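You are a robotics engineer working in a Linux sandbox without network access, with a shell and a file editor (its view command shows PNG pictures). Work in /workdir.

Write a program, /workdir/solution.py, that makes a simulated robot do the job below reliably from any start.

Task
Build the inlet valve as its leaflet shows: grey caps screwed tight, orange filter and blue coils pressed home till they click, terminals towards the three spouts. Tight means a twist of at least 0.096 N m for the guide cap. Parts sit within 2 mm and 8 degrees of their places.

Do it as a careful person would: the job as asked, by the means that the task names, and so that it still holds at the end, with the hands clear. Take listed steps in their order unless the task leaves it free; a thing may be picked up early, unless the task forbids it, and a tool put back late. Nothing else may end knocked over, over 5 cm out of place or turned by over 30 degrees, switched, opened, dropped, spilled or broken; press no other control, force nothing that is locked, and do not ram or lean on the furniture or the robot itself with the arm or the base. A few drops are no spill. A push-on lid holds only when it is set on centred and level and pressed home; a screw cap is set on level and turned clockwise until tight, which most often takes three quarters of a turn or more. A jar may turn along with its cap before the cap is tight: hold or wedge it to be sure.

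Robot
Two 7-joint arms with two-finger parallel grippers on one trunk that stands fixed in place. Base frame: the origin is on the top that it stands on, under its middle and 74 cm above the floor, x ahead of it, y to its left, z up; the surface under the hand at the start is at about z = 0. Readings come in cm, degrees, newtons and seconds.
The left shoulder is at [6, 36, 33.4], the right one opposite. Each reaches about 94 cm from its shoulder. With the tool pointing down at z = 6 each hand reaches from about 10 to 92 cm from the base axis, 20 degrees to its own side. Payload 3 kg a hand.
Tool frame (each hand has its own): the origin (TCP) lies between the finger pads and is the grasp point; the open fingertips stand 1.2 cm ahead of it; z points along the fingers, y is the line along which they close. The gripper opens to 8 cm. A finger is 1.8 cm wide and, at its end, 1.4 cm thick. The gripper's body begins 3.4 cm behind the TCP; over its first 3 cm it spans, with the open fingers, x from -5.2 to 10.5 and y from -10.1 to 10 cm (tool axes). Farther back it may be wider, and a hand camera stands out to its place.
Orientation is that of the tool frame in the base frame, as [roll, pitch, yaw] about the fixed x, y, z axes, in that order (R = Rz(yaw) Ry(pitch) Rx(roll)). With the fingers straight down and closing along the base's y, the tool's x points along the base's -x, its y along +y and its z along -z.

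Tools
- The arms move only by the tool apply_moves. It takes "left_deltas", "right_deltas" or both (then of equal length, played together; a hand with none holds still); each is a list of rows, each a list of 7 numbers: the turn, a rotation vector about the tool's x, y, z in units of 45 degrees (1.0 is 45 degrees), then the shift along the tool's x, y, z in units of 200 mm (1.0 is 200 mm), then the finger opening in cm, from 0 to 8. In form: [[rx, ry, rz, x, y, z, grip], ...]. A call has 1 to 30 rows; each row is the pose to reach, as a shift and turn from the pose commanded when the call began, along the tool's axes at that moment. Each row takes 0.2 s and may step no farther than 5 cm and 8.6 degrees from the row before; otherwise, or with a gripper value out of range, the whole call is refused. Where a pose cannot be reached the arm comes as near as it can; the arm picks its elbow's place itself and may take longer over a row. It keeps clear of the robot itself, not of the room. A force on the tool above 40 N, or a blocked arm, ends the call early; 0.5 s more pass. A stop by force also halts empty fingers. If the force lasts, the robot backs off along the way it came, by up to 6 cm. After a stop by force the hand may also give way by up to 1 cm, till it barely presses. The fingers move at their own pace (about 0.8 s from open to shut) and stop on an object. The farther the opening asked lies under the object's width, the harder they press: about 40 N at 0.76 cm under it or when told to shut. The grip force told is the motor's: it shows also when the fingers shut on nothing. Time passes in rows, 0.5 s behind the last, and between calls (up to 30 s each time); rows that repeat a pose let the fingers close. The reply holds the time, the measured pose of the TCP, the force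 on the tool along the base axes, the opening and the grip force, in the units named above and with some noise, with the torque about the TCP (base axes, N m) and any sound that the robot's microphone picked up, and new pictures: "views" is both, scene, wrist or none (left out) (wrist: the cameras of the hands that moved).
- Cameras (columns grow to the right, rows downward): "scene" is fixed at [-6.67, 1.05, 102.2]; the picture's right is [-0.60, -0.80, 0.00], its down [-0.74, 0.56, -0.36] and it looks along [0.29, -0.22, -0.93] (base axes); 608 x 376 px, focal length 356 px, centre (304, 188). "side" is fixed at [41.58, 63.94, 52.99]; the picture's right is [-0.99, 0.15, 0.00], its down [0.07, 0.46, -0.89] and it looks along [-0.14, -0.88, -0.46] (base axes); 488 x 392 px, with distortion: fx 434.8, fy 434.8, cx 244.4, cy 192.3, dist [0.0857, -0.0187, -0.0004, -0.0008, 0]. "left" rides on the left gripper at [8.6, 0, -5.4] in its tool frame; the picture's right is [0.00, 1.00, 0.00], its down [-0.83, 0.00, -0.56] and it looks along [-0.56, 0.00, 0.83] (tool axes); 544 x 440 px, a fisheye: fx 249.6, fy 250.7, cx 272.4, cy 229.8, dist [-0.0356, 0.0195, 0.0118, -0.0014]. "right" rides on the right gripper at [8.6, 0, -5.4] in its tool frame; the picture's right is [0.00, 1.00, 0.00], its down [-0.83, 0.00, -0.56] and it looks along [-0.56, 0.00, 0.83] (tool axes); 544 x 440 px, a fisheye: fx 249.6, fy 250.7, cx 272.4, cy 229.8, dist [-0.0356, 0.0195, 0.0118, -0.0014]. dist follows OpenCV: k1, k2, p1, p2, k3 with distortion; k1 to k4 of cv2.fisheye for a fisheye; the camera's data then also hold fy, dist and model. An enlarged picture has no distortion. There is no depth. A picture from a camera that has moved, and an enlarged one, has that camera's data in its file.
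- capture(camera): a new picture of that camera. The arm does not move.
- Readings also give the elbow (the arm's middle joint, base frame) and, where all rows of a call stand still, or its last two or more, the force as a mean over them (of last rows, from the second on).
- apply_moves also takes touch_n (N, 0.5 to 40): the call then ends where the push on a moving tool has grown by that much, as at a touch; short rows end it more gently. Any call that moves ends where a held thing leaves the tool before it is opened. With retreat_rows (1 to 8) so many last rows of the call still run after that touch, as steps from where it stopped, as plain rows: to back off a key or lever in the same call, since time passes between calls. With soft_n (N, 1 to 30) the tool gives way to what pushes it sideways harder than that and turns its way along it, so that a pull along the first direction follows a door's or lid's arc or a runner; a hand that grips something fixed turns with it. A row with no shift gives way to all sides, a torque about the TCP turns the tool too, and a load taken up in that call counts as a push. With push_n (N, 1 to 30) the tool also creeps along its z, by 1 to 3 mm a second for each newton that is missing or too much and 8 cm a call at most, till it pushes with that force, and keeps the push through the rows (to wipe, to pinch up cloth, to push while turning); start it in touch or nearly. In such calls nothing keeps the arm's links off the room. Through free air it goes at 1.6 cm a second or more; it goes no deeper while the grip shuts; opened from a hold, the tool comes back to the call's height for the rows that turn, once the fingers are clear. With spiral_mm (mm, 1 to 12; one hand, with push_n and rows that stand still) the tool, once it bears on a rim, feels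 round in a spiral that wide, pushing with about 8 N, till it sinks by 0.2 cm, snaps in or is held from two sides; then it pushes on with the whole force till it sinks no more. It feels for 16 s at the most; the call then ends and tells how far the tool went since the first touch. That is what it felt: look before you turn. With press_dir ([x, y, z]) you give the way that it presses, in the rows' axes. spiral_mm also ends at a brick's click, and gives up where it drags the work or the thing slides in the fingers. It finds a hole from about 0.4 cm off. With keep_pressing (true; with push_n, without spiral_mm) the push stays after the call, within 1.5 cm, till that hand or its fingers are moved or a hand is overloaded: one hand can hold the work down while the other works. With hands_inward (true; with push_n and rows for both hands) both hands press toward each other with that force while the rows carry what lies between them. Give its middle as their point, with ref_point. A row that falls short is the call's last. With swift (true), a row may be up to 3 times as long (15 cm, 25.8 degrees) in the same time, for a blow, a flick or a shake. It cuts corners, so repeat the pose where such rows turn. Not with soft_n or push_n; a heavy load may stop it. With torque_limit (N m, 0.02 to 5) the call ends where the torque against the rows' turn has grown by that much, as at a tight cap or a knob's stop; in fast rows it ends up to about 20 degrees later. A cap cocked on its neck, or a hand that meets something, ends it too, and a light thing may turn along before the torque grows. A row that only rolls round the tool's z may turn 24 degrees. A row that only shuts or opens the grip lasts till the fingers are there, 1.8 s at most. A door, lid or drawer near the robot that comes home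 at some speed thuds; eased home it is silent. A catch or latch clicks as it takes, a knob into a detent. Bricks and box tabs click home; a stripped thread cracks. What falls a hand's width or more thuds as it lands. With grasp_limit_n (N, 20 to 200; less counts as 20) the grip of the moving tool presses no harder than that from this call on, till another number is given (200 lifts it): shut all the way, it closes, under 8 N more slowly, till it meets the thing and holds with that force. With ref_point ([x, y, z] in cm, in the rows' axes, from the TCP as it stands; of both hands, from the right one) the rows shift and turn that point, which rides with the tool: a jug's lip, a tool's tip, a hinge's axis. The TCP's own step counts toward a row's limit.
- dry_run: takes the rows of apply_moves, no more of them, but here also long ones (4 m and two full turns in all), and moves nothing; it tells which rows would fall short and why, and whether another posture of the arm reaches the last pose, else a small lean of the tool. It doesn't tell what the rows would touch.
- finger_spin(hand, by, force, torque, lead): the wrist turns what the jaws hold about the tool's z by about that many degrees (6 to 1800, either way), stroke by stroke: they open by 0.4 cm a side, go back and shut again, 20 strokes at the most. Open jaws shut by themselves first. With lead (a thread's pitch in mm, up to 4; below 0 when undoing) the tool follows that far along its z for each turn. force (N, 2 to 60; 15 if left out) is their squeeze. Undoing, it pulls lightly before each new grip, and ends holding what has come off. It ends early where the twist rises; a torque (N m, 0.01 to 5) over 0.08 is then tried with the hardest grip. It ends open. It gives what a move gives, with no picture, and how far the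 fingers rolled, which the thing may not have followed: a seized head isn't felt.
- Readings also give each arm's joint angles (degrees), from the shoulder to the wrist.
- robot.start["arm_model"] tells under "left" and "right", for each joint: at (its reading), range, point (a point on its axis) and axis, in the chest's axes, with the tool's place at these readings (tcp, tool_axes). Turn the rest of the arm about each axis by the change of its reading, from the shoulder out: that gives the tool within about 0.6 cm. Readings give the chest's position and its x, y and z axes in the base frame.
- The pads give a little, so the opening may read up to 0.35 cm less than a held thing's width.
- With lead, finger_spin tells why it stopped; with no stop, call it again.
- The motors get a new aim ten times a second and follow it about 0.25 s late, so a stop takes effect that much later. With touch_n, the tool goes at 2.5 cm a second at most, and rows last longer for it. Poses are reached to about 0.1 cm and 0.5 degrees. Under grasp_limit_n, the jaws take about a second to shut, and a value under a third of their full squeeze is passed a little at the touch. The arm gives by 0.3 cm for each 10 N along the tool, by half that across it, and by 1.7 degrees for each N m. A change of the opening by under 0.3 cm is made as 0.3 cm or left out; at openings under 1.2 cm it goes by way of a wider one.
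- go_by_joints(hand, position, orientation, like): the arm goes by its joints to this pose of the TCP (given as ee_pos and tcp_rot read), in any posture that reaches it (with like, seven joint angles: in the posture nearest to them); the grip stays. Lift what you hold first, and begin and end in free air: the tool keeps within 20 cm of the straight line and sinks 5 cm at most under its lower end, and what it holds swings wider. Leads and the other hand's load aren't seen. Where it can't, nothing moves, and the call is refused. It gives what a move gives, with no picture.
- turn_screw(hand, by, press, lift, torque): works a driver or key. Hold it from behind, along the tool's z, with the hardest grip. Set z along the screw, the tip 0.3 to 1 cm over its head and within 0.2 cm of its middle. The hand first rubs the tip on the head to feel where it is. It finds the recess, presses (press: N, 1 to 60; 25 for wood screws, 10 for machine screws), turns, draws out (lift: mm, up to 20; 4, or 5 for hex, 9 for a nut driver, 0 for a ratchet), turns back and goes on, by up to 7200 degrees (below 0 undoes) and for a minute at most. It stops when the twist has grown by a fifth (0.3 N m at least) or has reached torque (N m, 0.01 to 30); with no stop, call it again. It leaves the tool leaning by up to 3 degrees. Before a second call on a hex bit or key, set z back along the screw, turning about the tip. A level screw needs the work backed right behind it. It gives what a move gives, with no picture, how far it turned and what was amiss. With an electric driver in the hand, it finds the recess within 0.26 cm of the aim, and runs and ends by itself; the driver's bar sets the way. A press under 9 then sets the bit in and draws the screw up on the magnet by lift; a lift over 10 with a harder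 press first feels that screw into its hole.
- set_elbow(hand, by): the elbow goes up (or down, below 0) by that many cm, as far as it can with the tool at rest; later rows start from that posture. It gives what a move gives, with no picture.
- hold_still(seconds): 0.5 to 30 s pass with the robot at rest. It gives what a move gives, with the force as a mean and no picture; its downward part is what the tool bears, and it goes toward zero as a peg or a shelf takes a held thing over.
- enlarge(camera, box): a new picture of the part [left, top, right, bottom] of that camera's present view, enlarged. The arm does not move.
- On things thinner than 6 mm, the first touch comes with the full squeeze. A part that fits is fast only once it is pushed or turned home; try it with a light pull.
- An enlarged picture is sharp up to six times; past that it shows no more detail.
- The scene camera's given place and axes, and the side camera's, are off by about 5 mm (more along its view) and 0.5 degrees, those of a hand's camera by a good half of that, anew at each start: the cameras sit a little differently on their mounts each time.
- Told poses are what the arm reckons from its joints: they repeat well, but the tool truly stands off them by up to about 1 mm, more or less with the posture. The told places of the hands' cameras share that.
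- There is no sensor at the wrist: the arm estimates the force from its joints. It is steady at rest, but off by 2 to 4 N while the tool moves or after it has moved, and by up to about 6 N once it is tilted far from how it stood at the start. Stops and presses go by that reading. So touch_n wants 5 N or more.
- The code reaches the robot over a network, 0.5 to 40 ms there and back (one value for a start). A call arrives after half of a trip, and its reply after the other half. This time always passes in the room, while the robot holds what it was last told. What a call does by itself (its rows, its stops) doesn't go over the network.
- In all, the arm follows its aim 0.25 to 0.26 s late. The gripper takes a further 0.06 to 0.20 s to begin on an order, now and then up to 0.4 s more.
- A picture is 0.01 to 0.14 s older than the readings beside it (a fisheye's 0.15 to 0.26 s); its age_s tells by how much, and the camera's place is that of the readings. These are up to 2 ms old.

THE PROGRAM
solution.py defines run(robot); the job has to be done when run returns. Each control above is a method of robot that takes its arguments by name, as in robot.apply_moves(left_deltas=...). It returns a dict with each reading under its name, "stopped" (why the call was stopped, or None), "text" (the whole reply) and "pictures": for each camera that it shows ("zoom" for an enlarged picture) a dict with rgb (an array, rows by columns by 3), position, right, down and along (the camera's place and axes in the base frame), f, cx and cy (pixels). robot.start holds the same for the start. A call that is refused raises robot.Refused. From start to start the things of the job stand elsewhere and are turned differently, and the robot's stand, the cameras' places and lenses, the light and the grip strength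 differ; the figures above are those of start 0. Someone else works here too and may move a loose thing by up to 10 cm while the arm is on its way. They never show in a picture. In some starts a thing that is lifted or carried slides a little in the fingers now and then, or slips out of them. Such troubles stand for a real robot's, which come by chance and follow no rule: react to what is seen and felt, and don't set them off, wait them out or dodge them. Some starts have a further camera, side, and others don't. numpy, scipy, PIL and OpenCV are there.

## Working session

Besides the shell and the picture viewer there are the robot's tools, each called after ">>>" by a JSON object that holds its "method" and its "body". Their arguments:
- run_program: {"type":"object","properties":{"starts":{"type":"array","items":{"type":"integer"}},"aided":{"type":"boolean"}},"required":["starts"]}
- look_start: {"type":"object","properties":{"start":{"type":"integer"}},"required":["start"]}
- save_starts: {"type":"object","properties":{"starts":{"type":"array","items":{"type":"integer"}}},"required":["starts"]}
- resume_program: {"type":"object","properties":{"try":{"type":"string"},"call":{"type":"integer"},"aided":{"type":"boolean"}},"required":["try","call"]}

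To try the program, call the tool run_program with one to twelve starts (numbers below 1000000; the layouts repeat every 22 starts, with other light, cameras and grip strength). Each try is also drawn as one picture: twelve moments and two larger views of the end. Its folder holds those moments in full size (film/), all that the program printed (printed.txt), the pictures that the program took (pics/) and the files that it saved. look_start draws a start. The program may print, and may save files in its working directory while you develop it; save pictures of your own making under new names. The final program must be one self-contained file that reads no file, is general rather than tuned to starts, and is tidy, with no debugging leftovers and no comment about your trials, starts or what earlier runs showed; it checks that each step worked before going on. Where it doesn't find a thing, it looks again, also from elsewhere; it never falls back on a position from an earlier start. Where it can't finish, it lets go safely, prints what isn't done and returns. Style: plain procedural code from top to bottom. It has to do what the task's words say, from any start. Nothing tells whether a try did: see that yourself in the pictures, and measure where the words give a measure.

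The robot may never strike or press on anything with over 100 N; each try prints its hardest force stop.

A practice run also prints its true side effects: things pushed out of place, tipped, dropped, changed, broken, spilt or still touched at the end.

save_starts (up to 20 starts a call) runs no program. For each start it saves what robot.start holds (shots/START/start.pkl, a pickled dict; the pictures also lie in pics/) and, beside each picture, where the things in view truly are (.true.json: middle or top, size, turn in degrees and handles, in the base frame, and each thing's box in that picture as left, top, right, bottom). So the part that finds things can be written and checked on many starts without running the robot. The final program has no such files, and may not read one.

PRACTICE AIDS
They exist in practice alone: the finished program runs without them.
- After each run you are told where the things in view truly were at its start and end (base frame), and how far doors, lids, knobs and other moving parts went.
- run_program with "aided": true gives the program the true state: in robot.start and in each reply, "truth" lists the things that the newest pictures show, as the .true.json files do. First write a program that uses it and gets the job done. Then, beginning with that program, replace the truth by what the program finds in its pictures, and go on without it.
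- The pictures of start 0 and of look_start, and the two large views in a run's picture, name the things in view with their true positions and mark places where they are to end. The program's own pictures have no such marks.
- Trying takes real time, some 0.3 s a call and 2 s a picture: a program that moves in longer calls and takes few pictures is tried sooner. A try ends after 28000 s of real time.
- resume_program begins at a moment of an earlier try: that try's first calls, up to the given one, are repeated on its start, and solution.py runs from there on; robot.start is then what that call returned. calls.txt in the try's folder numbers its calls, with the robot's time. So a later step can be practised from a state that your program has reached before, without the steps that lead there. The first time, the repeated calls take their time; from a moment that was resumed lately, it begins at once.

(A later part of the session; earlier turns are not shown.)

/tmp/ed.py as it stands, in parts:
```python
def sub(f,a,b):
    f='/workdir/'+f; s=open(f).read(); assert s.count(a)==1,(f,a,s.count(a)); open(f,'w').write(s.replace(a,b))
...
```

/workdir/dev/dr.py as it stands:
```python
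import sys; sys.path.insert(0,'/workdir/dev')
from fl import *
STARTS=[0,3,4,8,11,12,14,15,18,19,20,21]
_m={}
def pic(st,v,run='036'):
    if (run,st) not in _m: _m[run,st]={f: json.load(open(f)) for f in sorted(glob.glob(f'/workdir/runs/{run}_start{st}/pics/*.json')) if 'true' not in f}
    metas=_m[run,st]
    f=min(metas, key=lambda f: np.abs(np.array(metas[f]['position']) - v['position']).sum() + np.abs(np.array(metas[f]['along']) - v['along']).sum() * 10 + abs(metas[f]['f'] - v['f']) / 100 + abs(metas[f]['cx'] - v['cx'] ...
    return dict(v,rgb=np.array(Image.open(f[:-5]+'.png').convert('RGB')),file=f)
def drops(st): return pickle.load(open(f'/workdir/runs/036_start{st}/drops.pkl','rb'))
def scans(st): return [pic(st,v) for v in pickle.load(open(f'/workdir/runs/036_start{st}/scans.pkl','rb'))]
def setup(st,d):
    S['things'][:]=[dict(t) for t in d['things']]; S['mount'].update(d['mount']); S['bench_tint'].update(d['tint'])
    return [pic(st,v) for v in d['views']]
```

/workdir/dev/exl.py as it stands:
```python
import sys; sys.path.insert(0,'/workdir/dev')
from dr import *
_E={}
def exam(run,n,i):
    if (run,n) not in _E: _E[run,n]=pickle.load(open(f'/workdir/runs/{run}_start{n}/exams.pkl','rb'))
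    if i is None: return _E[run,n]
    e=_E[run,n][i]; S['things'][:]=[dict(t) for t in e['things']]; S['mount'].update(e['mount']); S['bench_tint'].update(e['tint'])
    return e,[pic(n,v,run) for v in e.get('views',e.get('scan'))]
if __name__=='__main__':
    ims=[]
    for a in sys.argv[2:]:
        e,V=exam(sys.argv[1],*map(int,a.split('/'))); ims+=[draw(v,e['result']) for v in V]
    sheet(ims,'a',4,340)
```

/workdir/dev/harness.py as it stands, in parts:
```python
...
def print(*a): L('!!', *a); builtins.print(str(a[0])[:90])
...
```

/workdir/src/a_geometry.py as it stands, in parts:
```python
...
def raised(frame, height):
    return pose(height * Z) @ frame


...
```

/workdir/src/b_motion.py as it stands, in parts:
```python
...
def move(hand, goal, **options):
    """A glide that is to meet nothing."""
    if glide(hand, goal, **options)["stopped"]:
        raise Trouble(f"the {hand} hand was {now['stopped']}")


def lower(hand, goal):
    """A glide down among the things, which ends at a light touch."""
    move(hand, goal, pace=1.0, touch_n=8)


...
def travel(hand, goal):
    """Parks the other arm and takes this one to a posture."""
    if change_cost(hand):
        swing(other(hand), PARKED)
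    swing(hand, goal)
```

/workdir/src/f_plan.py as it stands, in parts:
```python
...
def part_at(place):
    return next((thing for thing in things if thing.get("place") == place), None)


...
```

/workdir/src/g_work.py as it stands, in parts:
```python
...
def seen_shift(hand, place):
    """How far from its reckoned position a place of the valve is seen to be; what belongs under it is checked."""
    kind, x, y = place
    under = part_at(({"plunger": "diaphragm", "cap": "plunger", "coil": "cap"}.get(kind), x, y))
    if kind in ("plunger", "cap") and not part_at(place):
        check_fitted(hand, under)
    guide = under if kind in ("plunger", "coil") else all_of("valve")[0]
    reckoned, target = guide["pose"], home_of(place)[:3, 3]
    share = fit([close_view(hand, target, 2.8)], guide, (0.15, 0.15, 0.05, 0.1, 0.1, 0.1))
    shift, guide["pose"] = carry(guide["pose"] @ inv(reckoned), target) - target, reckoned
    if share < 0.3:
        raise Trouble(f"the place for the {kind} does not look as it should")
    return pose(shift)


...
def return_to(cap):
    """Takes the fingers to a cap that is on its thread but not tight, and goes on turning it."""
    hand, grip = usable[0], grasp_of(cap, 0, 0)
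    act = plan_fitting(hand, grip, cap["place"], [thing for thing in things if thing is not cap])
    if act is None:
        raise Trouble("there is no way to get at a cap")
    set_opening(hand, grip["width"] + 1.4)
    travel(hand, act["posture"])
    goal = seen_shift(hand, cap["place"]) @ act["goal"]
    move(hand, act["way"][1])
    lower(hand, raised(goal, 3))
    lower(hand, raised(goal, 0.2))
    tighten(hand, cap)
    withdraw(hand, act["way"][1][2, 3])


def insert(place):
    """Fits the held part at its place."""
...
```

```bash
cd /workdir && grep -n -B6 -A14 "fit\[133\]" runs/042_start30/log.txt | cut -c1-250; grep -n -B4 -A8 "fit\[128\]" runs/042_start37/log.txt | cut -c1-250
```

```text
698-  #645 1144s ap r n4  [ 31.   -48.78   7.01] q[ 84  63 -80 168  94  62  22] F[-0.1, 0.5, 0.4] op 1.9 0.0
699-  #646 1146s ap r n2 {'touch_n': 15} [ 30.97 -48.79   9.05] q[ 88  63 -86 169  89  63  24] F[0.3, -1.3, -0.4] op 1.9 0.0
700-  #647 1146s ap r n2  [ 30.99 -48.72  13.99] q[ 94  67 -99 170  77  69  28] F[-0.3, -1.1, -0.3] op 1.9 0.1
701-STEP #647
702-  #648 1150s ap r n1  [ 31.   -48.73  13.98] q[ 94  67 -99 170  77  68  28] F[-0.7, -0.7, -0.1] op 2.6 0.0
703-  #649 1151s go r dq 3  [ 32.76 -55.24  14.03] q[ 74  69 -95 162  79  72 -12] F[0.2, 0.0, -0.4] op 2.6 0.0
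704: fit[133] seen_shift valve share 0.51 at [ 32.39 -43.43   2.17] tilt 0.1 moved [ 0.04 -0.03 -0.  ] [-0. -0.  0.] 
705-  #652 1154s ap r n3  [ 30.89 -48.67  14.01] q[ 94  72 -98 171  79  73  -1] F[0.3, -2.1, 0.1] op 2.6 0.1
706-  #653 1156s ap r n5 {'touch_n': 8} [ 31.01 -48.57   9.6 ] q[ 89  69 -86 169  89  69  -4] F[-0.9, -0.2, 0.6] op 2.6 0.1
707-  #654 1157s ap r n3 {'touch_n': 8} [ 30.98 -48.62   6.81] q[ 86  68 -79 168  96  66  -6] F[1.8, -0.4, 0.7] op 2.6 0.0
708-  #655 1165s fi r  {'by': 90, 'force': 60, 'torque': 0.15, 'lead': 2} [ 31.09 -48.68   6.85] q[ 81  47 -80 168  88  46  83] F[1.0, -0.1, 0.6] op 1.92 0.0 fingers rolled: 90.0 strokes: 2
709-  #656 1166s ap r n1  [ 31.09 -48.68   6.85] q[ 81  47 -80 168  88  46  83] F[1.0, -0.1, 0.6] op 1.92 0.1
710-  #657 1168s ap r n12  [ 30.92 -48.65   6.82] q[ 80  44 -80 168  88  44  -8] F[-1.8, 0.2, 1.0] op 1.92 0.0
711-  #658 1176s fi r  {'by': 90, 'force': 60, 'torque': 0.15, 'lead': 2} [ 31.05 -48.67   6.78] q[ 78  35 -80 168  83  35  84] F[0.7, -0.7, 0.7] op 1.92 0.1 fingers rolled: 90.0 strokes: 2
712-  #659 1176s ap r n1  [ 31.05 -48.68   6.78] q[ 78  35 -80 168  83  35  84] F[0.8, -0.7, 0.8] op 1.92 0.1
713-  #660 1179s ap r n12  [ 30.91 -48.6    6.79] q[ 76  27 -80 169  78  28  -4] F[-1.1, -1.7, 0.3] op 1.92 0.2
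714-  #661 1187s fi r  {'by': 90, 'force': 60, 'torque': 0.15, 'lead': 2} [ 31.12 -48.67   6.74] q[ 75  28 -79 168  79  28  85] F[0.7, -0.5, -0.5] op 1.92 0.2 fingers rolled: 90.0 strokes: 2
715-  #662 1188s ap r n1  [ 31.12 -48.67   6.74] q[ 75  28 -79 168  79  28  85] F[0.7, -0.6, -0.5] op 1.92 0.0
716-  #663 1190s ap r n12  [ 30.98 -48.6    6.81] q[ 70  14 -78 170  64  15   4] F[0.3, -0.7, 0.0] op 1.92 0.1
717-  #664 1192s ap r n2 {'touch_n': 15} [ 31.02 -48.62   8.85] q[ 91  19 -99 172  61  22   8] F[-0.5, -1.1, -0.8] op 1.92 0.0
718-  #665 1193s ap r n2  [ 30.96 -48.65  13.93] q[ 106   39 -115  173   58   42   10] F[-0.4, -0.3, 1.5] op 1.92 0.0
687-  #642 1158s ap r n2  [ 31.08 -48.74  14.04] q[ 105   40 -114  173   60   43   10] F[0.0, -1.9, -2.4] op 1.9 0.1
688-STEP #642
689-  #643 1160s ap r n1  [ 31.09 -48.75  14.02] q[ 105   40 -114  173   59   43   10] F[0.0, -1.8, -2.0] op 2.59 0.0
690-  #644 1162s go r dq 3  [ 32.82 -55.38  13.99] q[ 74  69 -94 161  79  72 -12] F[0.1, -0.1, -1.2] op 2.59 0.0
691: fit[128] seen_shift valve share 0.37 at [ 32.47 -43.6    2.17] tilt 0.1 moved [ 0.   -0.03 -0.  ] [ 0. -0.  0.] 
692-  #647 1164s ap r n3  [ 31.06 -48.8   13.99] q[ 93  72 -97 170  80  74  -1] F[-0.4, -1.5, -0.8] op 2.59 0.0
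693-  #648 1166s ap r n5 {'touch_n': 8} [ 31.09 -48.73   9.7 ] q[ 89  69 -86 169  89  69  -4] F[-2.0, -1.8, 0.0] op 2.59 0.1
694-  #649 1168s ap r n3 {'touch_n': 8} [ 31.11 -48.78   6.81] q[ 85  69 -79 168  95  67  -6] F[-1.2, -1.5, -1.2] op 2.59 0.1
695-  #650 1175s fi r  {'by': 90, 'force': 60, 'torque': 0.15, 'lead': 2} [ 30.88 -48.71   6.77] q[ 81  48 -80 168  89  47  83] F[0.9, -1.0, -1.2] op 1.9 0.0 fingers rolled: 90.0 strokes: 2
696-  #651 1176s ap r n1  [ 30.88 -48.71   6.77] q[ 81  48 -80 168  89  47  83] F[0.8, -1.1, -1.4] op 1.9 0.0
697-  #652 1179s ap r n12  [ 31.1  -48.8    6.85] q[ 80  45 -80 167  86  44  -7] F[-1.5, -0.4, -0.9] op 1.9 0.1
698-  #653 1186s fi r  {'by': 90, 'force': 60, 'torque': 0.15, 'lead': 2} [ 30.88 -48.73   6.79] q[ 78  36 -80 168  83  36  84] F[-0.4, -1.5, -2.3] op 1.9 0.1 fingers rolled: 90.0 strokes: 2
699-  #654 1187s ap r n1  [ 30.88 -48.73   6.79] q[ 78  36 -80 168  83  36  84] F[-0.3, -1.5, -2.3] op 1.9 0.1
```

```bash
cd /workdir && cat > /tmp/t3.py <<'E'
import sys; sys.path.insert(0,'/workdir/dev')
from exl import *
E_ = exam('042', 27, None)
for i in [k for k, e in enumerate(E_) if 'frames' in e][:12]:
    e, V = exam('042', 27, i)
    S['attempted'] = lambda *a: V
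    p = S['examine'](e['kind'], e['frames'])
    print(i, len(e['frames']), f"{e['result']['share']:.2f} -> {p['share']:.2f}", S['middle'](p), round(S['tilt_of'](p)))
E
python /tmp/t3.py
```

```text
0 1 0.49 -> 0.65 [ 30.97 -33.7    5.15] 0
2 7 0.41 -> 0.41 [ 49.23 -35.79   0.33] 90
5 14 0.24 -> 0.29 [ 29.58 -11.22   1.5 ] 10
6 14 0.29 -> 0.29 [ 23.73 -11.     0.43] 90
7 14 0.17 -> 0.24 [ 33.19 -11.58   2.64] 36
9 1 -0.18 -> 0.02 [ 33.55 -10.97   2.14] 9
10 1 -0.17 -> 0.04 [ 29.36 -10.97   2.15] 9
11 1 -0.23 -> -0.02 [ 25.16 -10.98   2.22] 9
16 7 0.07 -> 0.07 [49.75  8.65  0.32] 90
17 7 0.18 -> 0.18 [28.87  8.67  0.33] 90
18 7 0.11 -> 0.11 [24.47  7.74  0.32] 90
20 7 0.16 -> 0.16 [32.52  9.39  0.33] 90
```

```bash
cd /workdir && cat > /tmp/e2.py <<'E'
exec(open('/workdir/dev/ed.py').read())
sub('src/g_work.py', '''    if kind in ("plunger", "cap") and not part_at(place):
''', '''    if kind in ("plunger", "cap"):
''')
sub('src/g_work.py', '''    travel(hand, act["posture"])
    goal = seen_shift(hand, cap["place"]) @ act["goal"]
    move(hand, act["way"][1])
    lower(hand, raised(goal, 3))
    lower(hand, raised(goal, 0.2))
''', '''    travel(hand, act["posture"])
    move(hand, act["way"][1])
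    lower(hand, raised(act["goal"], 3))
    lower(hand, raised(act["goal"], 0.2))
''')
E
python /tmp/e2.py && ./mk.sh dev/harness.py && python dev/names.py | tail -2; cat dev/mk2.sh; time dev/mk2.sh 5 7 2>&1 | tail -30
```

```text
undefined set()
unused []
#!/bin/bash
# run the mock on the given layouts, two at a time
cd /workdir; export OMP_NUM_THREADS=1 OPENBLAS_NUM_THREADS=1; mkdir -p /tmp/mock; rm -rf /tmp/msrc; cp -r src /tmp/msrc; export SRC=/tmp/msrc
printf '%s\n' "$@" | xargs -P2 -I{} sh -c 'timeout 500 python dev/mock.py {} > /tmp/mock/{}.txt 2>&1'
for n in "$@"; do cat /tmp/mock/$n.txt | tr '\n' ' ' | cut -c1-600; echo; done | grep .
 # 5 left: coiR16*(2,-0,s35) >t0 coiR21*(1,-45,((-1,0),(1,0),True))h10 >t10 filR4*(1,-0) >t0 diaL6*(0,20)E >t0 capR7*(0,20) >t40 capR14*(0,-0) >t111 capR7*(0,30) >t31 capR22*(2,10) >t110 capR9*(0,20) >t41 coiL7h9 coiR12*(0,-50,s30) >t10 the left arm finds no way to the posture planned | legs 156 296s 13 
 # 7 right: filL6*(2,20)E >t5 diaR3*(0,10) >t0 diaR5*(0,10) >t0 pluR9h9o1.0 pluR10h9 capR6*(0,30) >t30 capR10*(0,20)h12 >t35 capR14*(0,10) >t110 capR8*(0,10) >t46 coiR11*(0,-10,s-30)h9 >t0 coiR13*(0,-40,s-15) >t0 | legs 89 130s 13 
real	5m3.641s
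user	7m8.267s
sys	0m0.505s
```

>>> {"method": "run_program", "body": {"starts": [44,45,47,49,50,51,53,54,57,60,61,46]}}

```text
start 44: the program ran to its end; ended at 1441 s after 810 calls; force stops 0; side effects: none; picture: runs/043_start44/film.png
truly, at the start (base frame, cm): valve diaphragm middle [20.8, 10.5, 0.7], turned 129.0 degrees; valve plunger middle [20.3, 4.0, 1.9], turned 90.0 degrees; valve diaphragm middle [14.2, -17.5, 0.7], turned -150.0 degrees; valve plunger middle [24.5, 4.0, 1.9], turned 90.0 degrees; valve diaphragm middle [21.3, -3.0, 0.7], turned -49.0 degrees; valve plunger middle [28.7, 4.0, 1.9], turned 90.0 degrees; guide cap middle [36.0, -17.1, 1.3], turned 77.0 degrees; valve coil middle [38.2, -33.8, 1.4], turned -114.0 degrees; guide cap middle [29.8, -36.8, 1.3], turned -108.0 degrees; valve coil middle [12.4, -25.2, 1.4], turned -136.0 degrees; guide cap middle [36.9, -27.0, 1.3], turned 175.0 degrees; valve coil middle [27.7, -47.3, 1.4], turned -175.0 degrees; inlet filter middle [31.6, 13.0, 1.4], turned -97.0 degrees; valve leaflet middle [56.2, -19.1, 13.3], turned -85.0 degrees; blue plug middle [27.4, 16.8, 3.1], turned 90.0 degrees
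truly, at the end (base frame, cm): valve diaphragm middle [26.0, -23.7, 3.8], turned -62.0 degrees; valve plunger middle [26.0, -23.7, 5.2], turned 89.0 degrees; valve diaphragm middle [26.0, -13.3, 3.8], turned -80.0 degrees; valve plunger middle [26.0, -13.3, 5.2], turned 89.0 degrees; valve diaphragm middle [26.0, -18.5, 3.8], turned -53.0 degrees; valve plunger middle [26.0, -18.5, 5.2], turned 91.0 degrees; guide cap middle [26.0, -23.7, 5.3], turned 0.0 degrees; valve coil middle [25.3, -18.5, 6.1], turned -90.0 degrees; guide cap middle [26.0, -13.3, 5.3], turned -79.0 degrees; valve coil middle [25.3, -23.7, 6.1], turned -90.0 degrees; guide cap middle [26.0, -18.5, 5.3], turned -22.0 degrees; valve coil middle [25.3, -13.3, 6.1], turned -90.0 degrees; inlet filter middle [31.6, -18.5, 4.5], turned 90.0 degrees
the left arm finds no way to the posture planned
The valve is built.

start 45: the program ran to its end; ended at 1508 s after 896 calls; force stops 0; side effects: none; picture: runs/043_start45/film.png
truly, at the start (base frame, cm): valve diaphragm middle [44.0, -41.8, 0.7], turned -115.0 degrees; valve plunger middle [25.3, -21.0, 1.9], turned 90.0 degrees; valve diaphragm middle [16.9, -17.3, 0.7], turned -147.0 degrees; valve plunger middle [29.5, -21.0, 1.9], turned 90.0 degrees; valve diaphragm middle [13.8, -55.1, 0.7], turned 12.0 degrees; valve plunger middle [33.7, -21.0, 1.9], turned 90.0 degrees; guide cap middle [24.4, -61.2, 1.3], turned 20.0 degrees; valve coil middle [19.2, -36.8, 1.4], turned 160.0 degrees; guide cap middle [49.7, -70.1, 1.3], turned -14.0 degrees; valve coil middle [18.2, -69.5, 1.4], turned 121.0 degrees; guide cap middle [44.5, -50.2, 1.3], turned -79.0 degrees; valve coil middle [37.0, -69.1, 1.4], turned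 157.0 degrees; inlet filter middle [46.2, -16.5, 1.4], turned 130.0 degrees; valve leaflet middle [62.1, -34.7, 13.3], turned -93.0 degrees; blue plug middle [32.4, -8.2, 3.1], turned 90.0 degrees; brown plug middle [28.6, -8.2, 3.1], turned 90.0 degrees
truly, at the end (base frame, cm): valve diaphragm middle [31.0, -43.5, 3.8], turned -8.0 degrees; valve plunger middle [31.0, -48.6, 5.2], turned 60.0 degrees; valve diaphragm middle [31.1, -38.3, 3.8], turned 137.0 degrees; valve plunger middle [31.1, -38.3, 5.2], turned 30.0 degrees; valve plunger middle [31.0, -43.5, 5.2], turned 28.0 degrees; guide cap middle [31.0, -43.5, 5.3], turned -68.0 degrees; valve coil middle [30.3, -43.5, 6.1], turned -90.0 degrees; guide cap middle [31.0, -48.7, 5.3], turned -118.0 degrees; valve coil middle [30.3, -48.7, 6.1], turned -90.0 degrees; guide cap middle [31.0, -38.3, 5.3], turned 154.0 degrees; valve coil middle [30.3, -38.3, 6.1], turned -90.0 degrees; inlet filter middle [36.6, -43.5, 4.5], turned 90.0 degrees
the fingers did not close on the cap
a cap is not where it was thought to be
The valve is built.

start 47: the program ran to its end; ended at 1705 s after 960 calls; force stops 0; side effects: none; picture: runs/043_start47/film.png
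truly, at the start (base frame, cm): valve diaphragm middle [15.9, -17.7, 0.7], turned -49.0 degrees; valve plunger middle [25.3, -11.0, 1.9], turned 90.0 degrees; valve diaphragm middle [41.3, -10.4, 0.7], turned -78.0 degrees; valve plunger middle [29.5, -11.0, 1.9], turned 90.0 degrees; valve diaphragm middle [18.7, -32.9, 0.7], turned -55.0 degrees; valve plunger middle [33.7, -11.0, 1.9], turned 90.0 degrees; guide cap middle [47.4, -61.7, 1.3], turned 16.0 degrees; valve coil middle [44.5, -38.7, 1.4], turned 76.0 degrees; guide cap middle [43.4, -27.8, 1.3], turned 124.0 degrees; valve coil middle [25.7, -57.2, 1.4], turned -63.0 degrees; guide cap middle [17.5, -42.9, 1.3], turned -83.0 degrees; valve coil middle [44.0, -52.2, 1.4], turned -7.0 degrees; inlet filter middle [41.3, -16.5, 1.4], turned 71.0 degrees; valve leaflet middle [61.2, -32.4, 13.3], turned -95.0 degrees; blue plug middle [32.4, 1.8, 3.1], turned 90.0 degrees; brown plug middle [28.6, 1.8, 3.1], turned 90.0 degrees
truly, at the end (base frame, cm): valve diaphragm middle [31.0, -38.7, 3.8], turned -61.0 degrees; valve plunger middle [31.0, -28.3, 5.2], turned 101.0 degrees; valve diaphragm middle [31.0, -28.3, 3.8], turned 156.0 degrees; valve plunger middle [31.0, -38.6, 5.2], turned 45.0 degrees; valve diaphragm middle [31.0, -33.4, 3.8], turned -155.0 degrees; valve plunger middle [31.0, -33.4, 5.2], turned 60.0 degrees; guide cap middle [31.0, -28.3, 5.3], turned -39.0 degrees; valve coil middle [30.3, -33.5, 6.1], turned -90.0 degrees; guide cap middle [31.0, -38.7, 5.3], turned 2.0 degrees; valve coil middle [30.3, -28.3, 6.1], turned -90.0 degrees; guide cap middle [31.0, -33.5, 5.3], turned 0.0 degrees; valve coil middle [30.3, -38.7, 6.1], turned -91.0 degrees; inlet filter middle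 [36.6, -33.5, 4.5], turned -89.0 degrees
the left hand was stopped in row 3 (left hand): the force on the tool changed by as much a
the left hand was stopped in row 3 (left hand): the force on the tool changed by as much a
the fingers did not close on the coil
a coil is not where it was thought to be
the left arm finds no way to the posture planned
The valve is built.

start 49: the program ran to its end; ended at 1535 s after 867 calls; force stops 1, the hardest at 40 N; side effects: none; picture: runs/043_start49/film.png
truly, at the start (base frame, cm): valve diaphragm middle [10.8, -19.8, 0.7], turned 148.0 degrees; valve plunger middle [25.3, -11.0, 1.9], turned 90.0 degrees; valve diaphragm middle [36.1, -17.5, 0.7], turned -95.0 degrees; valve plunger middle [29.5, -11.0, 1.9], turned 90.0 degrees; valve diaphragm middle [20.4, -20.7, 0.7], turned -141.0 degrees; valve plunger middle [33.7, -11.0, 1.9], turned 90.0 degrees; guide cap middle [28.3, -46.9, 1.3], turned -53.0 degrees; valve coil middle [18.0, -38.8, 1.4], turned 129.0 degrees; guide cap middle [45.7, -57.1, 1.3], turned 22.0 degrees; valve coil middle [20.8, -62.9, 1.4], turned -69.0 degrees; guide cap middle [30.4, -52.1, 1.3], turned 19.0 degrees; valve coil middle [56.5, -61.0, 1.4], turned 82.0 degrees; inlet filter middle [36.3, -52.4, 1.4], turned 92.0 degrees; valve leaflet middle [57.8, -29.6, 13.3], turned -84.0 degrees; blue plug middle [32.4, 1.8, 3.1], turned 90.0 degrees; brown plug middle [28.6, 1.8, 3.1], turned 90.0 degrees
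truly, at the end (base frame, cm): valve diaphragm middle [31.0, -38.7, 3.8], turned 157.0 degrees; valve plunger middle [31.0, -38.7, 5.2], turned -146.0 degrees; valve diaphragm middle [31.0, -33.5, 3.8], turned 178.0 degrees; valve plunger middle [31.0, -28.3, 5.2], turned -106.0 degrees; valve diaphragm middle [31.0, -28.3, 3.8], turned -85.0 degrees; valve plunger middle [31.0, -33.5, 5.2], turned 45.0 degrees; guide cap middle [31.0, -38.7, 5.3], turned -69.0 degrees; valve coil middle [30.3, -33.5, 6.1], turned -90.0 degrees; guide cap middle [31.0, -28.3, 5.3], turned -87.0 degrees; valve coil middle [30.3, -38.7, 6.1], turned -90.0 degrees; guide cap middle [31.0, -33.5, 5.3], turned -103.0 degrees; valve coil middle [30.3, -28.3, 6.1], turned -90.0 degrees; inlet filter middle [36.6, -33.5, 4.5], turned -90.0 degrees
The valve is built.

start 50: the program ran to its end; ended at 2086 s after 1207 calls; force stops 1, the hardest at 40 N; side effects: none; picture: runs/043_start50/film.png
truly, at the start (base frame, cm): valve diaphragm middle [22.5, -39.1, 0.7], turned 104.0 degrees; valve plunger middle [25.3, -16.0, 1.9], turned 90.0 degrees; valve diaphragm middle [41.6, -49.4, 0.7], turned -18.0 degrees; valve plunger middle [29.5, -16.0, 1.9], turned 90.0 degrees; valve diaphragm middle [12.7, -19.0, 0.7], turned -123.0 degrees; valve plunger middle [33.7, -16.0, 1.9], turned 90.0 degrees; guide cap middle [41.7, -55.1, 1.3], turned 5.0 degrees; valve coil middle [30.3, -53.5, 1.4], turned -101.0 degrees; guide cap middle [43.6, -30.9, 1.3], turned -154.0 degrees; valve coil middle [7.2, -62.7, 1.4], turned 115.0 degrees; guide cap middle [47.1, -41.9, 1.3], turned -158.0 degrees; valve coil middle [27.4, -67.1, 1.4], turned -177.0 degrees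; inlet filter middle [41.1, -16.6, 1.4], turned -51.0 degrees; blue plug middle [32.4, -3.2, 3.1], turned 90.0 degrees; brown plug middle [28.6, -3.2, 3.1], turned 90.0 degrees; valve leaflet middle [62.5, -40.8, 13.3], turned -89.0 degrees
truly, at the end (base frame, cm): valve diaphragm middle [31.0, -43.7, 3.8], turned 163.0 degrees; valve plunger middle [31.0, -43.7, 5.2], turned -73.0 degrees; valve diaphragm middle [31.0, -38.5, 3.8], turned 67.0 degrees; valve plunger middle [31.1, -33.3, 5.2], turned -20.0 degrees; valve diaphragm middle [31.0, -33.3, 3.8], turned 82.0 degrees; valve plunger middle [31.0, -38.5, 5.2], turned 119.0 degrees; guide cap middle [31.0, -43.7, 5.3], turned -141.0 degrees; valve coil middle [30.3, -43.7, 6.1], turned -90.0 degrees; guide cap middle [31.0, -33.3, 5.3], turned -117.0 degrees; valve coil middle [30.3, -38.5, 6.1], turned -90.0 degrees; guide cap middle [31.0, -38.5, 5.3], turned 135.0 degrees; valve coil middle [30.3, -33.3, 6.1], turned -90.0 degrees; inlet filter middle [36.6, -38.5, 4.5], turned -90.0 degrees
a filter is not where it was thought to be
the cap does not go in
a plunger is not at its place
there is no way to take a plunger
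The valve is built.

start 51: the program ran to its end; ended at 1494 s after 860 calls; force stops 0; side effects: none; picture: runs/043_start51/film.png
truly, at the start (base frame, cm): valve diaphragm middle [45.8, -38.7, 0.7], turned 65.0 degrees; valve plunger middle [25.3, -21.0, 1.9], turned 90.0 degrees; valve diaphragm middle [41.0, -26.0, 0.7], turned -144.0 degrees; valve plunger middle [29.5, -21.0, 1.9], turned 90.0 degrees; valve diaphragm middle [46.6, -28.4, 0.7], turned 2.0 degrees; valve plunger middle [33.7, -21.0, 1.9], turned 90.0 degrees; guide cap middle [44.4, -50.1, 1.3], turned 19.0 degrees; valve coil middle [23.6, -48.0, 1.4], turned 114.0 degrees; guide cap middle [16.3, -55.6, 1.3], turned -156.0 degrees; valve coil middle [25.2, -59.6, 1.4], turned -31.0 degrees; guide cap middle [34.2, -62.4, 1.3], turned 8.0 degrees; valve coil middle [17.1, -45.3, 1.4], turned -87.0 degrees; inlet filter middle [11.5, -21.1, 1.4], turned 40.0 degrees; valve leaflet middle [60.3, -42.2, 13.3], turned -87.0 degrees; blue plug middle [32.4, -8.2, 3.1], turned 90.0 degrees; brown plug middle [28.6, -8.2, 3.1], turned 90.0 degrees
truly, at the end (base frame, cm): valve diaphragm middle [31.0, -38.3, 3.8], turned -22.0 degrees; valve plunger middle [31.0, -48.7, 5.2], turned -4.0 degrees; valve diaphragm middle [31.0, -43.5, 3.8], turned 123.0 degrees; valve plunger middle [31.0, -38.2, 5.2], turned 33.0 degrees; valve diaphragm middle [31.0, -48.7, 3.8], turned -81.0 degrees; valve plunger middle [31.0, -43.5, 5.2], turned 31.0 degrees; guide cap middle [31.0, -48.7, 5.3], turned -58.0 degrees; valve coil middle [30.3, -38.3, 6.1], turned -89.0 degrees; guide cap middle [31.0, -38.3, 5.3], turned -95.0 degrees; valve coil middle [30.3, -43.5, 6.1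], turned -90.0 degrees; guide cap middle [31.0, -43.5, 5.3], turned 134.0 degrees; valve coil middle [30.3, -48.7, 6.1], turned -89.0 degrees; inlet filter middle [36.6, -43.5, 4.5], turned 90.0 degrees
the fingers did not close on the diaphragm
a diaphragm is not where it was thought to be
The valve is built.

start 53: the program ran to its end; ended at 1248 s after 703 calls; force stops 1, the hardest at 40 N; side effects: none; picture: runs/043_start53/film.png
truly, at the start (base frame, cm): valve diaphragm middle [21.3, -14.7, 0.7], turned -152.0 degrees; valve plunger middle [25.3, -1.0, 1.9], turned 90.0 degrees; valve diaphragm middle [44.2, -16.4, 0.7], turned -57.0 degrees; valve plunger middle [29.5, -1.0, 1.9], turned 90.0 degrees; valve diaphragm middle [40.2, -1.4, 0.7], turned 119.0 degrees; valve plunger middle [33.7, -1.0, 1.9], turned 90.0 degrees; guide cap middle [29.9, -9.1, 1.3], turned 59.0 degrees; valve coil middle [26.9, -54.0, 1.4], turned -121.0 degrees; guide cap middle [43.0, -40.6, 1.3], turned -89.0 degrees; valve coil middle [13.9, -21.9, 1.4], turned 175.0 degrees; guide cap middle [32.0, -42.6, 1.3], turned 34.0 degrees; valve coil middle [17.8, -35.1, 1.4], turned -95.0 degrees; inlet filter middle [18.0, -3.6, 1.4], turned -47.0 degrees; valve leaflet middle [60.7, -14.2, 13.3], turned -93.0 degrees; blue plug middle [32.4, 11.8, 3.1], turned 90.0 degrees
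truly, at the end (base frame, cm): valve diaphragm middle [31.0, -18.3, 3.8], turned -129.0 degrees; valve plunger middle [31.0, -23.5, 5.2], turned 164.0 degrees; valve diaphragm middle [31.0, -28.7, 3.8], turned -44.0 degrees; valve plunger middle [31.0, -28.8, 5.2], turned -1.0 degrees; valve diaphragm middle [31.0, -23.5, 3.8], turned 118.0 degrees; valve plunger middle [31.0, -18.3, 5.2], turned 161.0 degrees; guide cap middle [31.0, -23.5, 5.3], turned -133.0 degrees; valve coil middle [30.3, -28.7, 6.1], turned -91.0 degrees; guide cap middle [31.0, -28.7, 5.3], turned -4.0 degrees; valve coil middle [30.3, -18.3, 6.1], turned -91.0 degrees; guide cap middle [31.0, -18.3, 5.3], turned -67.0 degrees; valve coil middle [30.3, -23.5, 6.1], turned -90.0 degrees; inlet filter middle [36.6, -23.5, 4.5], turned -90.0 degrees
The valve is built.

start 54: the program ran to its end; ended at 1404 s after 815 calls; force stops 1, the hardest at 40 N; side effects: none; picture: runs/043_start54/film.png
truly, at the start (base frame, cm): valve diaphragm middle [40.7, -20.8, 0.7], turned -103.0 degrees; valve plunger middle [25.3, -21.0, 1.9], turned 90.0 degrees; valve diaphragm middle [20.9, -44.2, 0.7], turned 174.0 degrees; valve plunger middle [29.5, -21.0, 1.9], turned 90.0 degrees; valve diaphragm middle [11.7, -47.7, 0.7], turned -55.0 degrees; valve plunger middle [33.7, -21.0, 1.9], turned 90.0 degrees; guide cap middle [9.3, -58.6, 1.3], turned 108.0 degrees; valve coil middle [23.0, -56.0, 1.4], turned -159.0 degrees; guide cap middle [44.8, -43.9, 1.3], turned -170.0 degrees; valve coil middle [31.4, -27.8, 1.4], turned -82.0 degrees; guide cap middle [41.8, -63.2, 1.3], turned 170.0 degrees; valve coil middle [26.3, -63.5, 1.4], turned -3.0 degrees; inlet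 filter middle [20.6, -27.1, 1.4], turned 100.0 degrees; blue plug middle [32.4, -8.2, 3.1], turned 90.0 degrees; valve leaflet middle [61.1, -49.1, 13.3], turned -89.0 degrees; brown plug middle [28.6, -8.2, 3.1], turned 90.0 degrees
truly, at the end (base frame, cm): valve diaphragm middle [31.0, -38.3, 3.8], turned -161.0 degrees; valve plunger middle [31.1, -48.7, 5.2], turned 35.0 degrees; valve diaphragm middle [31.1, -48.7, 3.8], turned 26.0 degrees; valve plunger middle [31.0, -38.3, 5.2], turned -73.0 degrees; valve plunger middle [31.1, -43.5, 5.2], turned -89.0 degrees; guide cap middle [31.0, -48.7, 5.3], turned -78.0 degrees; valve coil middle [30.3, -38.3, 6.1], turned -90.0 degrees; guide cap middle [31.0, -38.3, 5.3], turned -86.0 degrees; valve coil middle [30.3, -48.7, 6.1], turned -90.0 degrees; guide cap middle [31.0, -43.5, 5.3], turned 69.0 degrees; valve coil middle [30.3, -43.5, 6.1], turned -90.0 degrees; inlet filter middle [36.6, -43.5, 4.5], turned -90.0 degrees
the fingers did not close on the coil
a coil is not where it was thought to be
The valve is built.

start 57: the program ran to its end; ended at 1663 s after 902 calls; force stops 0; side effects: none; picture: runs/043_start57/film.png
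truly, at the start (base frame, cm): valve diaphragm middle [22.0, -32.1, 0.7], turned -48.0 degrees; valve plunger middle [25.3, -1.0, 1.9], turned 90.0 degrees; valve diaphragm middle [15.5, -16.0, 0.7], turned -54.0 degrees; valve plunger middle [29.5, -1.0, 1.9], turned 90.0 degrees; valve diaphragm middle [28.4, 6.9, 0.7], turned -179.0 degrees; valve plunger middle [33.7, -1.0, 1.9], turned 90.0 degrees; guide cap middle [8.5, -24.2, 1.3], turned -102.0 degrees; valve coil middle [18.2, -51.3, 1.4], turned -11.0 degrees; guide cap middle [17.4, -41.6, 1.3], turned 77.0 degrees; valve coil middle [45.6, -35.9, 1.4], turned -170.0 degrees; guide cap middle [39.8, -47.2, 1.3], turned 45.0 degrees; valve coil middle [25.3, -40.0, 1.4], turned 108.0 degrees; inlet filter middle [20.9, -23.9, 1.4], turned -141.0 degrees; valve leaflet middle [61.0, -27.7, 13.3], turned -90.0 degrees; blue plug middle [32.4, 11.8, 3.1], turned 90.0 degrees; brown plug middle [28.6, 11.8, 3.1], turned 90.0 degrees
truly, at the end (base frame, cm): valve diaphragm middle [31.0, -18.3, 3.8], turned 28.0 degrees; valve plunger middle [31.0, -18.3, 5.2], turned 91.0 degrees; valve diaphragm middle [31.0, -23.5, 3.8], turned 54.0 degrees; valve plunger middle [31.0, -28.7, 5.2], turned -178.0 degrees; valve diaphragm middle [31.0, -28.7, 3.8], turned 37.0 degrees; valve plunger middle [31.1, -23.5, 5.2], turned 0.0 degrees; guide cap middle [31.0, -28.7, 5.3], turned -147.0 degrees; valve coil middle [30.3, -23.5, 6.1], turned -90.0 degrees; guide cap middle [31.0, -18.3, 5.3], turned -178.0 degrees; valve coil middle [30.3, -18.3, 6.1], turned -90.0 degrees; guide cap middle [31.0, -23.5, 5.3], turned -145.0 degrees; valve coil middle [30.3, -28.7, 6.1], turned -90.0 degrees; inlet filter middle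 [36.6, -23.5, 4.5], turned -89.0 degrees
the right hand was stopped in row 7 (right hand): the arm was blocked; the commanded pose 
a cap is not where it was thought to be
the left arm was stopped (left hand): the held thing left the tool; the commanded pose is 
the left arm was stopped (left hand): the held thing left the tool; the commanded pose is 
the left hand was stopped in row 1 (left hand): the held thing left the tool; the commande
The valve is built.

start 60: the program ran to its end; ended at 1355 s after 747 calls; force stops 0; side effects: none; picture: runs/043_start60/film.png
truly, at the start (base frame, cm): valve diaphragm middle [31.6, -26.8, 0.7], turned -140.0 degrees; valve plunger middle [25.3, -21.0, 1.9], turned 90.0 degrees; valve diaphragm middle [43.0, -42.8, 0.7], turned -175.0 degrees; valve plunger middle [29.5, -21.0, 1.9], turned 90.0 degrees; valve diaphragm middle [39.4, -29.3, 0.7], turned 29.0 degrees; valve plunger middle [33.7, -21.0, 1.9], turned 90.0 degrees; guide cap middle [43.7, -69.0, 1.3], turned -136.0 degrees; valve coil middle [31.0, -66.9, 1.4], turned 21.0 degrees; guide cap middle [44.6, -49.9, 1.3], turned -28.0 degrees; valve coil middle [15.7, -51.7, 1.4], turned -133.0 degrees; guide cap middle [18.5, -37.8, 1.3], turned 62.0 degrees; valve coil middle [35.3, -59.7, 1.4], turned -146.0 degrees; inlet filter middle [44.1, -21.8, 1.4], turned -124.0 degrees; valve leaflet middle [60.0, -37.8, 13.3], turned -94.0 degrees; blue plug middle [32.4, -8.2, 3.1], turned 90.0 degrees; brown plug middle [28.6, -8.2, 3.1], turned 90.0 degrees
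truly, at the end (base frame, cm): valve diaphragm middle [31.0, -48.7, 3.8], turned -127.0 degrees; valve plunger middle [31.0, -48.7, 5.2], turned -161.0 degrees; valve diaphragm middle [31.0, -38.3, 3.8], turned 101.0 degrees; valve plunger middle [31.0, -38.3, 5.2], turned 100.0 degrees; valve diaphragm middle [31.0, -43.5, 3.8], turned -129.0 degrees; valve plunger middle [31.0, -43.5, 5.2], turned -119.0 degrees; guide cap middle [31.0, -38.3, 5.3], turned 46.0 degrees; valve coil middle [30.3, -43.5, 6.1], turned -90.0 degrees; guide cap middle [31.0, -48.7, 5.3], turned 177.0 degrees; valve coil middle [30.3, -48.7, 6.1], turned -90.0 degrees; guide cap middle [31.0, -43.5, 5.3], turned -148.0 degrees; valve coil middle [30.3, -38.3, 6.1], turned -90.0 degrees; inlet filter middle [36.6, -43.5, 4.5], turned -90.0 degrees
The valve is built.

start 61: the program ran to its end; ended at 1507 s after 846 calls; force stops 0; side effects: none; picture: runs/043_start61/film.png
truly, at the start (base frame, cm): valve diaphragm middle [39.2, -12.9, 0.7], turned 43.0 degrees; valve plunger middle [20.3, 4.0, 1.9], turned 90.0 degrees; valve diaphragm middle [33.8, 9.5, 0.7], turned -94.0 degrees; valve plunger middle [24.5, 4.0, 1.9], turned 90.0 degrees; valve diaphragm middle [17.9, -33.9, 0.7], turned -82.0 degrees; valve plunger middle [28.7, 4.0, 1.9], turned 90.0 degrees; guide cap middle [18.4, -10.1, 1.3], turned -47.0 degrees; valve coil middle [24.3, -37.5, 1.4], turned -46.0 degrees; guide cap middle [36.8, -45.7, 1.3], turned 104.0 degrees; valve coil middle [46.5, -42.4, 1.4], turned -134.0 degrees; guide cap middle [32.5, -37.6, 1.3], turned -60.0 degrees; valve coil middle [5.6, -15.2, 1.4], turned 171.0 degrees; inlet filter middle [25.4, -1.3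, 1.4], turned -110.0 degrees; valve leaflet middle [55.2, -14.2, 13.3], turned -88.0 degrees
truly, at the end (base frame, cm): valve diaphragm middle [26.0, -13.3, 3.8], turned 48.0 degrees; valve plunger middle [26.0, -13.3, 5.2], turned 98.0 degrees; valve diaphragm middle [26.0, -23.7, 3.8], turned -174.0 degrees; valve plunger middle [26.0, -18.4, 5.2], turned 0.0 degrees; valve diaphragm middle [26.0, -18.5, 3.8], turned 87.0 degrees; valve plunger middle [26.0, -23.7, 5.2], turned 17.0 degrees; guide cap middle [26.0, -23.7, 5.3], turned -3.0 degrees; valve coil middle [25.3, -18.5, 6.1], turned -90.0 degrees; guide cap middle [26.0, -18.5, 5.3], turned 46.0 degrees; valve coil middle [25.3, -23.7, 6.1], turned -90.0 degrees; guide cap middle [26.0, -13.3, 5.3], turned -99.0 degrees; valve coil middle [25.3, -13.3, 6.1], turned -90.0 degrees; inlet filter middle [31.6, -18.5, 4.5], turned -90.0 degrees
the left arm was stopped (left hand): the held thing left the tool; the commanded pose is 
the left hand was stopped in row 2 (left hand): the held thing left the tool; the commande
The valve is built.

start 46: the program ran to its end; ended at 1367 s after 768 calls; force stops 1, the hardest at 40 N; side effects: none; picture: runs/043_start46/film.png
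truly, at the start (base frame, cm): valve diaphragm middle [42.5, -7.0, 0.7], turned -13.0 degrees; valve plunger middle [25.3, -1.0, 1.9], turned 90.0 degrees; valve diaphragm middle [46.6, 3.0, 0.7], turned 71.0 degrees; valve plunger middle [29.5, -1.0, 1.9], turned 90.0 degrees; valve diaphragm middle [20.2, -10.2, 0.7], turned 145.0 degrees; valve plunger middle [33.7, -1.0, 1.9], turned 90.0 degrees; guide cap middle [36.8, -47.5, 1.3], turned -3.0 degrees; valve coil middle [21.9, -35.0, 1.4], turned -127.0 degrees; guide cap middle [12.4, -49.4, 1.3], turned -149.0 degrees; valve coil middle [32.7, -41.0, 1.4], turned 22.0 degrees; guide cap middle [15.7, -18.4, 1.3], turned 118.0 degrees; valve coil middle [45.3, -32.9, 1.4], turned 91.0 degrees; inlet filter middle [46.3, -16.4, 1.4], turned 97.0 degrees; valve leaflet middle [61.4, -25.5, 13.3], turned -92.0 degrees; blue plug middle [32.4, 11.8, 3.1], turned 90.0 degrees; brown plug middle [28.6, 11.8, 3.1], turned 90.0 degrees
truly, at the end (base frame, cm): valve diaphragm middle [31.0, -18.3, 3.8], turned -17.0 degrees; valve plunger middle [31.1, -23.5, 5.2], turned 165.0 degrees; valve diaphragm middle [31.0, -28.7, 3.8], turned -18.0 degrees; valve plunger middle [31.0, -28.7, 5.2], turned 89.0 degrees; valve diaphragm middle [31.0, -23.5, 3.8], turned -142.0 degrees; valve plunger middle [31.0, -18.3, 5.2], turned 90.0 degrees; guide cap middle [31.0, -28.7, 5.3], turned 6.0 degrees; valve coil middle [30.3, -18.3, 6.1], turned -91.0 degrees; guide cap middle [31.0, -23.5, 5.3], turned 49.0 degrees; valve coil middle [30.3, -28.7, 6.1], turned -89.0 degrees; guide cap middle [31.0, -18.3, 5.3], turned -80.0 degrees; valve coil middle [30.3, -23.5, 6.1], turned -90.0 degrees; inlet filter middle [36.6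, -23.5, 4.5], turned 90.0 degrees
the right hand was stopped in row 2 (right hand): the force on the tool passed its limit a
the cap has left the fingers
a coil is not where it was thought to be
The valve is built.
```

```bash
cd /workdir; for s in 45 54; do grep "check_fitted diaphragm\|check_fitted plunger" runs/043_start$s/log.txt | cut -c1-130; echo; done; ls runs/043_start45 | head -20; grep -n '!!' runs/043_start{44,47,50,57,46,61}/log.txt | cut -c1-200
```

```text
 fit[63] check_fitted diaphragm share 0.97 at [ 31.09 -43.47   3.87] tilt 2.4 moved [0.02 0.01 0.08] [ 2.29  0.64 -0.04] 
 fit[71] check_fitted diaphragm share 0.93 at [ 31.1  -38.25   3.85] tilt 2.3 moved [0.01 0.02 0.05] [ 1.93  1.   -0.04] 
 fit[79] check_fitted diaphragm share 0.94 at [ 31.15 -48.67   3.83] tilt 3.1 moved [0.05 0.02 0.05] [-2.99 -1.15 -0.12] 
 fit[82] check_fitted diaphragm share 0.91 at [ 31.13 -43.44   4.04] tilt 2.7 moved [0.05 0.02 0.24] [-1.27  2.32 -0.  ] 
 fit[85] check_fitted plunger share 0.80 at [ 31.16 -43.48   5.24] tilt 0.8 moved [ 0.03 -0.02  0.02] [ 0.67 -0.53 -0.  ] 
 fit[88] check_fitted diaphragm share 0.92 at [ 31.13 -38.25   4.05] tilt 2.8 moved [0.05 0.01 0.24] [-1.37  2.41 -0.  ] 
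 fit[91] check_fitted plunger share 0.71 at [ 31.16 -38.3    5.24] tilt 1.1 moved [ 0.02 -0.01  0.04] [ 0.89 -0.76 -0.01] 
 fit[94] check_fitted diaphragm share 0.88 at [ 31.08 -48.63   3.81] tilt 2.1 moved [-0.01  0.03  0.01] [ 1.1  -1.88 -0.  ] 
 fit[97] check_fitted plunger share 0.81 at [ 31.08 -48.62   5.18] tilt 1.1 moved [-0.01  0.   -0.03] [-0.41  0.88  0.02] 
 fit[103] check_fitted plunger share 0.82 at [ 31.12 -43.52   5.26] tilt 1.0 moved [ 0.03 -0.06  0.06] [ 0.9 -0.3 -0. ] 
 fit[116] check_fitted plunger share 0.82 at [ 31.13 -38.26   5.06] tilt 1.2 moved [ 0.05  0.   -0.15] [0.94 0.54 0.  ] 
 fit[128] check_fitted plunger share 0.80 at [ 31.12 -48.65   5.09] tilt 1.6 moved [ 0.03  0.01 -0.11] [ 1.31  0.78 -0.  ] 

 fit[74] check_fitted diaphragm share 0.94 at [ 31.19 -43.55   3.88] tilt 3.8 moved [ 0.06 -0.01  0.09] [-2.2   2.98  0.12] 
 fit[79] check_fitted diaphragm share 0.95 at [ 31.18 -38.32   3.86] tilt 3.7 moved [0.03 0.04 0.08] [-3.    2.11  0.16] 
 fit[87] check_fitted diaphragm share 0.88 at [ 31.16 -48.65   3.89] tilt 0.6 moved [0.01 0.07 0.1 ] [-0.53 -0.26 -0.14] 
 fit[90] check_fitted diaphragm share 0.86 at [ 31.17 -43.56   3.87] tilt 1.0 moved [ 0.04 -0.03  0.07] [-0.49  0.81 -0.  ] 
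 fit[93] check_fitted plunger share 0.66 at [ 31.21 -43.6    5.28] tilt 0.4 moved [ 0.05 -0.04  0.07] [ 0.44 -0.07  0.  ] 
 fit[96] check_fitted diaphragm share 0.88 at [ 31.15 -38.33   3.94] tilt 1.3 moved [ 0.04 -0.    0.14] [-0.94  0.81 -0.  ] 
 fit[99] check_fitted plunger share 0.69 at [ 31.2  -38.37   5.26] tilt 1.0 moved [ 0.04 -0.03  0.03] [ 1.02  0.07 -0.  ] 
 fit[102] check_fitted diaphragm share 0.82 at [ 31.14 -48.66   3.8 ] tilt 2.3 moved [-0.    0.07 -0.01] [-0.82 -2.16  0.  ] 
 fit[105] check_fitted plunger share 0.81 at [ 31.16 -48.68   5.26] tilt 0.8 moved [ 0.   -0.02  0.05] [ 0.22  0.73 -0.02] 
 fit[111] check_fitted plunger share 0.79 at [ 31.14 -43.55   5.04] tilt 1.7 moved [ 0.02 -0.02 -0.17] [ 1.49 -0.93  0.  ] 
 fit[119] check_fitted plunger share 0.78 at [ 31.15 -38.35   5.09] tilt 1.3 moved [ 0.04 -0.02 -0.11] [1.36 0.04 0.  ] 
 fit[127] check_fitted plunger share 0.77 at [ 31.18 -48.74   5.2 ] tilt 1.7 moved [ 0.04 -0.01 -0.01] [ 1.39  1.04 -0.  ] 

calls.txt
exams.pkl
film
film.png
fits.pkl
log.txt
pics
printed.txt
solution.py
states.pkl
stock.pkl
survey.pkl
runs/043_start44/log.txt:410:!! the left arm finds no way to the posture planned
runs/043_start44/log.txt:863:!! The valve is built.
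runs/043_start47/log.txt:684:!! the left hand was stopped in row 3 (left hand): the force on the tool changed by as much as was asked; the commanded pose now lies on the row's line, as far along as th
runs/043_start47/log.txt:696:!! the left hand was stopped in row 3 (left hand): the force on the tool changed by as much as was asked; the commanded pose now lies on the row's line, as far along as th
runs/043_start47/log.txt:943:!! the fingers did not close on the coil
runs/043_start47/log.txt:950:!! a coil is not where it was thought to be
runs/043_start47/log.txt:1012:!! the left arm finds no way to the posture planned
runs/043_start47/log.txt:1044:!! The valve is built.
runs/043_start50/log.txt:123:!! a filter is not where it was thought to be
runs/043_start50/log.txt:493:!! the cap does not go in
runs/043_start50/log.txt:500:!! a plunger is not at its place
runs/043_start50/log.txt:643:!! there is no way to take a plunger
runs/043_start50/log.txt:1151:!! The valve is built.
runs/043_start57/log.txt:99:!! the right hand was stopped in row 7 (right hand): the arm was blocked; the commanded pose is now the measured one
runs/043_start57/log.txt:538:!! a cap is not where it was thought to be
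runs/043_start57/log.txt:757:!! the left arm was stopped (left hand): the held thing left the tool; the commanded pose is now the measured one
runs/043_start57/log.txt:881:!! the left arm was stopped (left hand): the held thing left the tool; the commanded pose is now the measured one
runs/043_start57/log.txt:902:!! the left hand was stopped in row 1 (left hand): the held thing left the tool; the commanded pose is now the measured one
runs/043_start57/log.txt:946:!! The valve is built.
runs/043_start46/log.txt:104:!! the right hand was stopped in row 2 (right hand): the force on the tool passed its limit at 40 N (the readings are from after the stop); the commanded pose is now the m
runs/043_start46/log.txt:117:!! the cap has left the fingers
runs/043_start46/log.txt:630:!! a coil is not where it was thought to be
runs/043_start46/log.txt:807:!! The valve is built.
runs/043_start61/log.txt:264:!! the left arm was stopped (left hand): the held thing left the tool; the commanded pose is now the measured one
runs/043_start61/log.txt:696:!! the left hand was stopped in row 2 (left hand): the held thing left the tool; the commanded pose is now the measured one
runs/043_start61/log.txt:890:!! The valve is built.
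```

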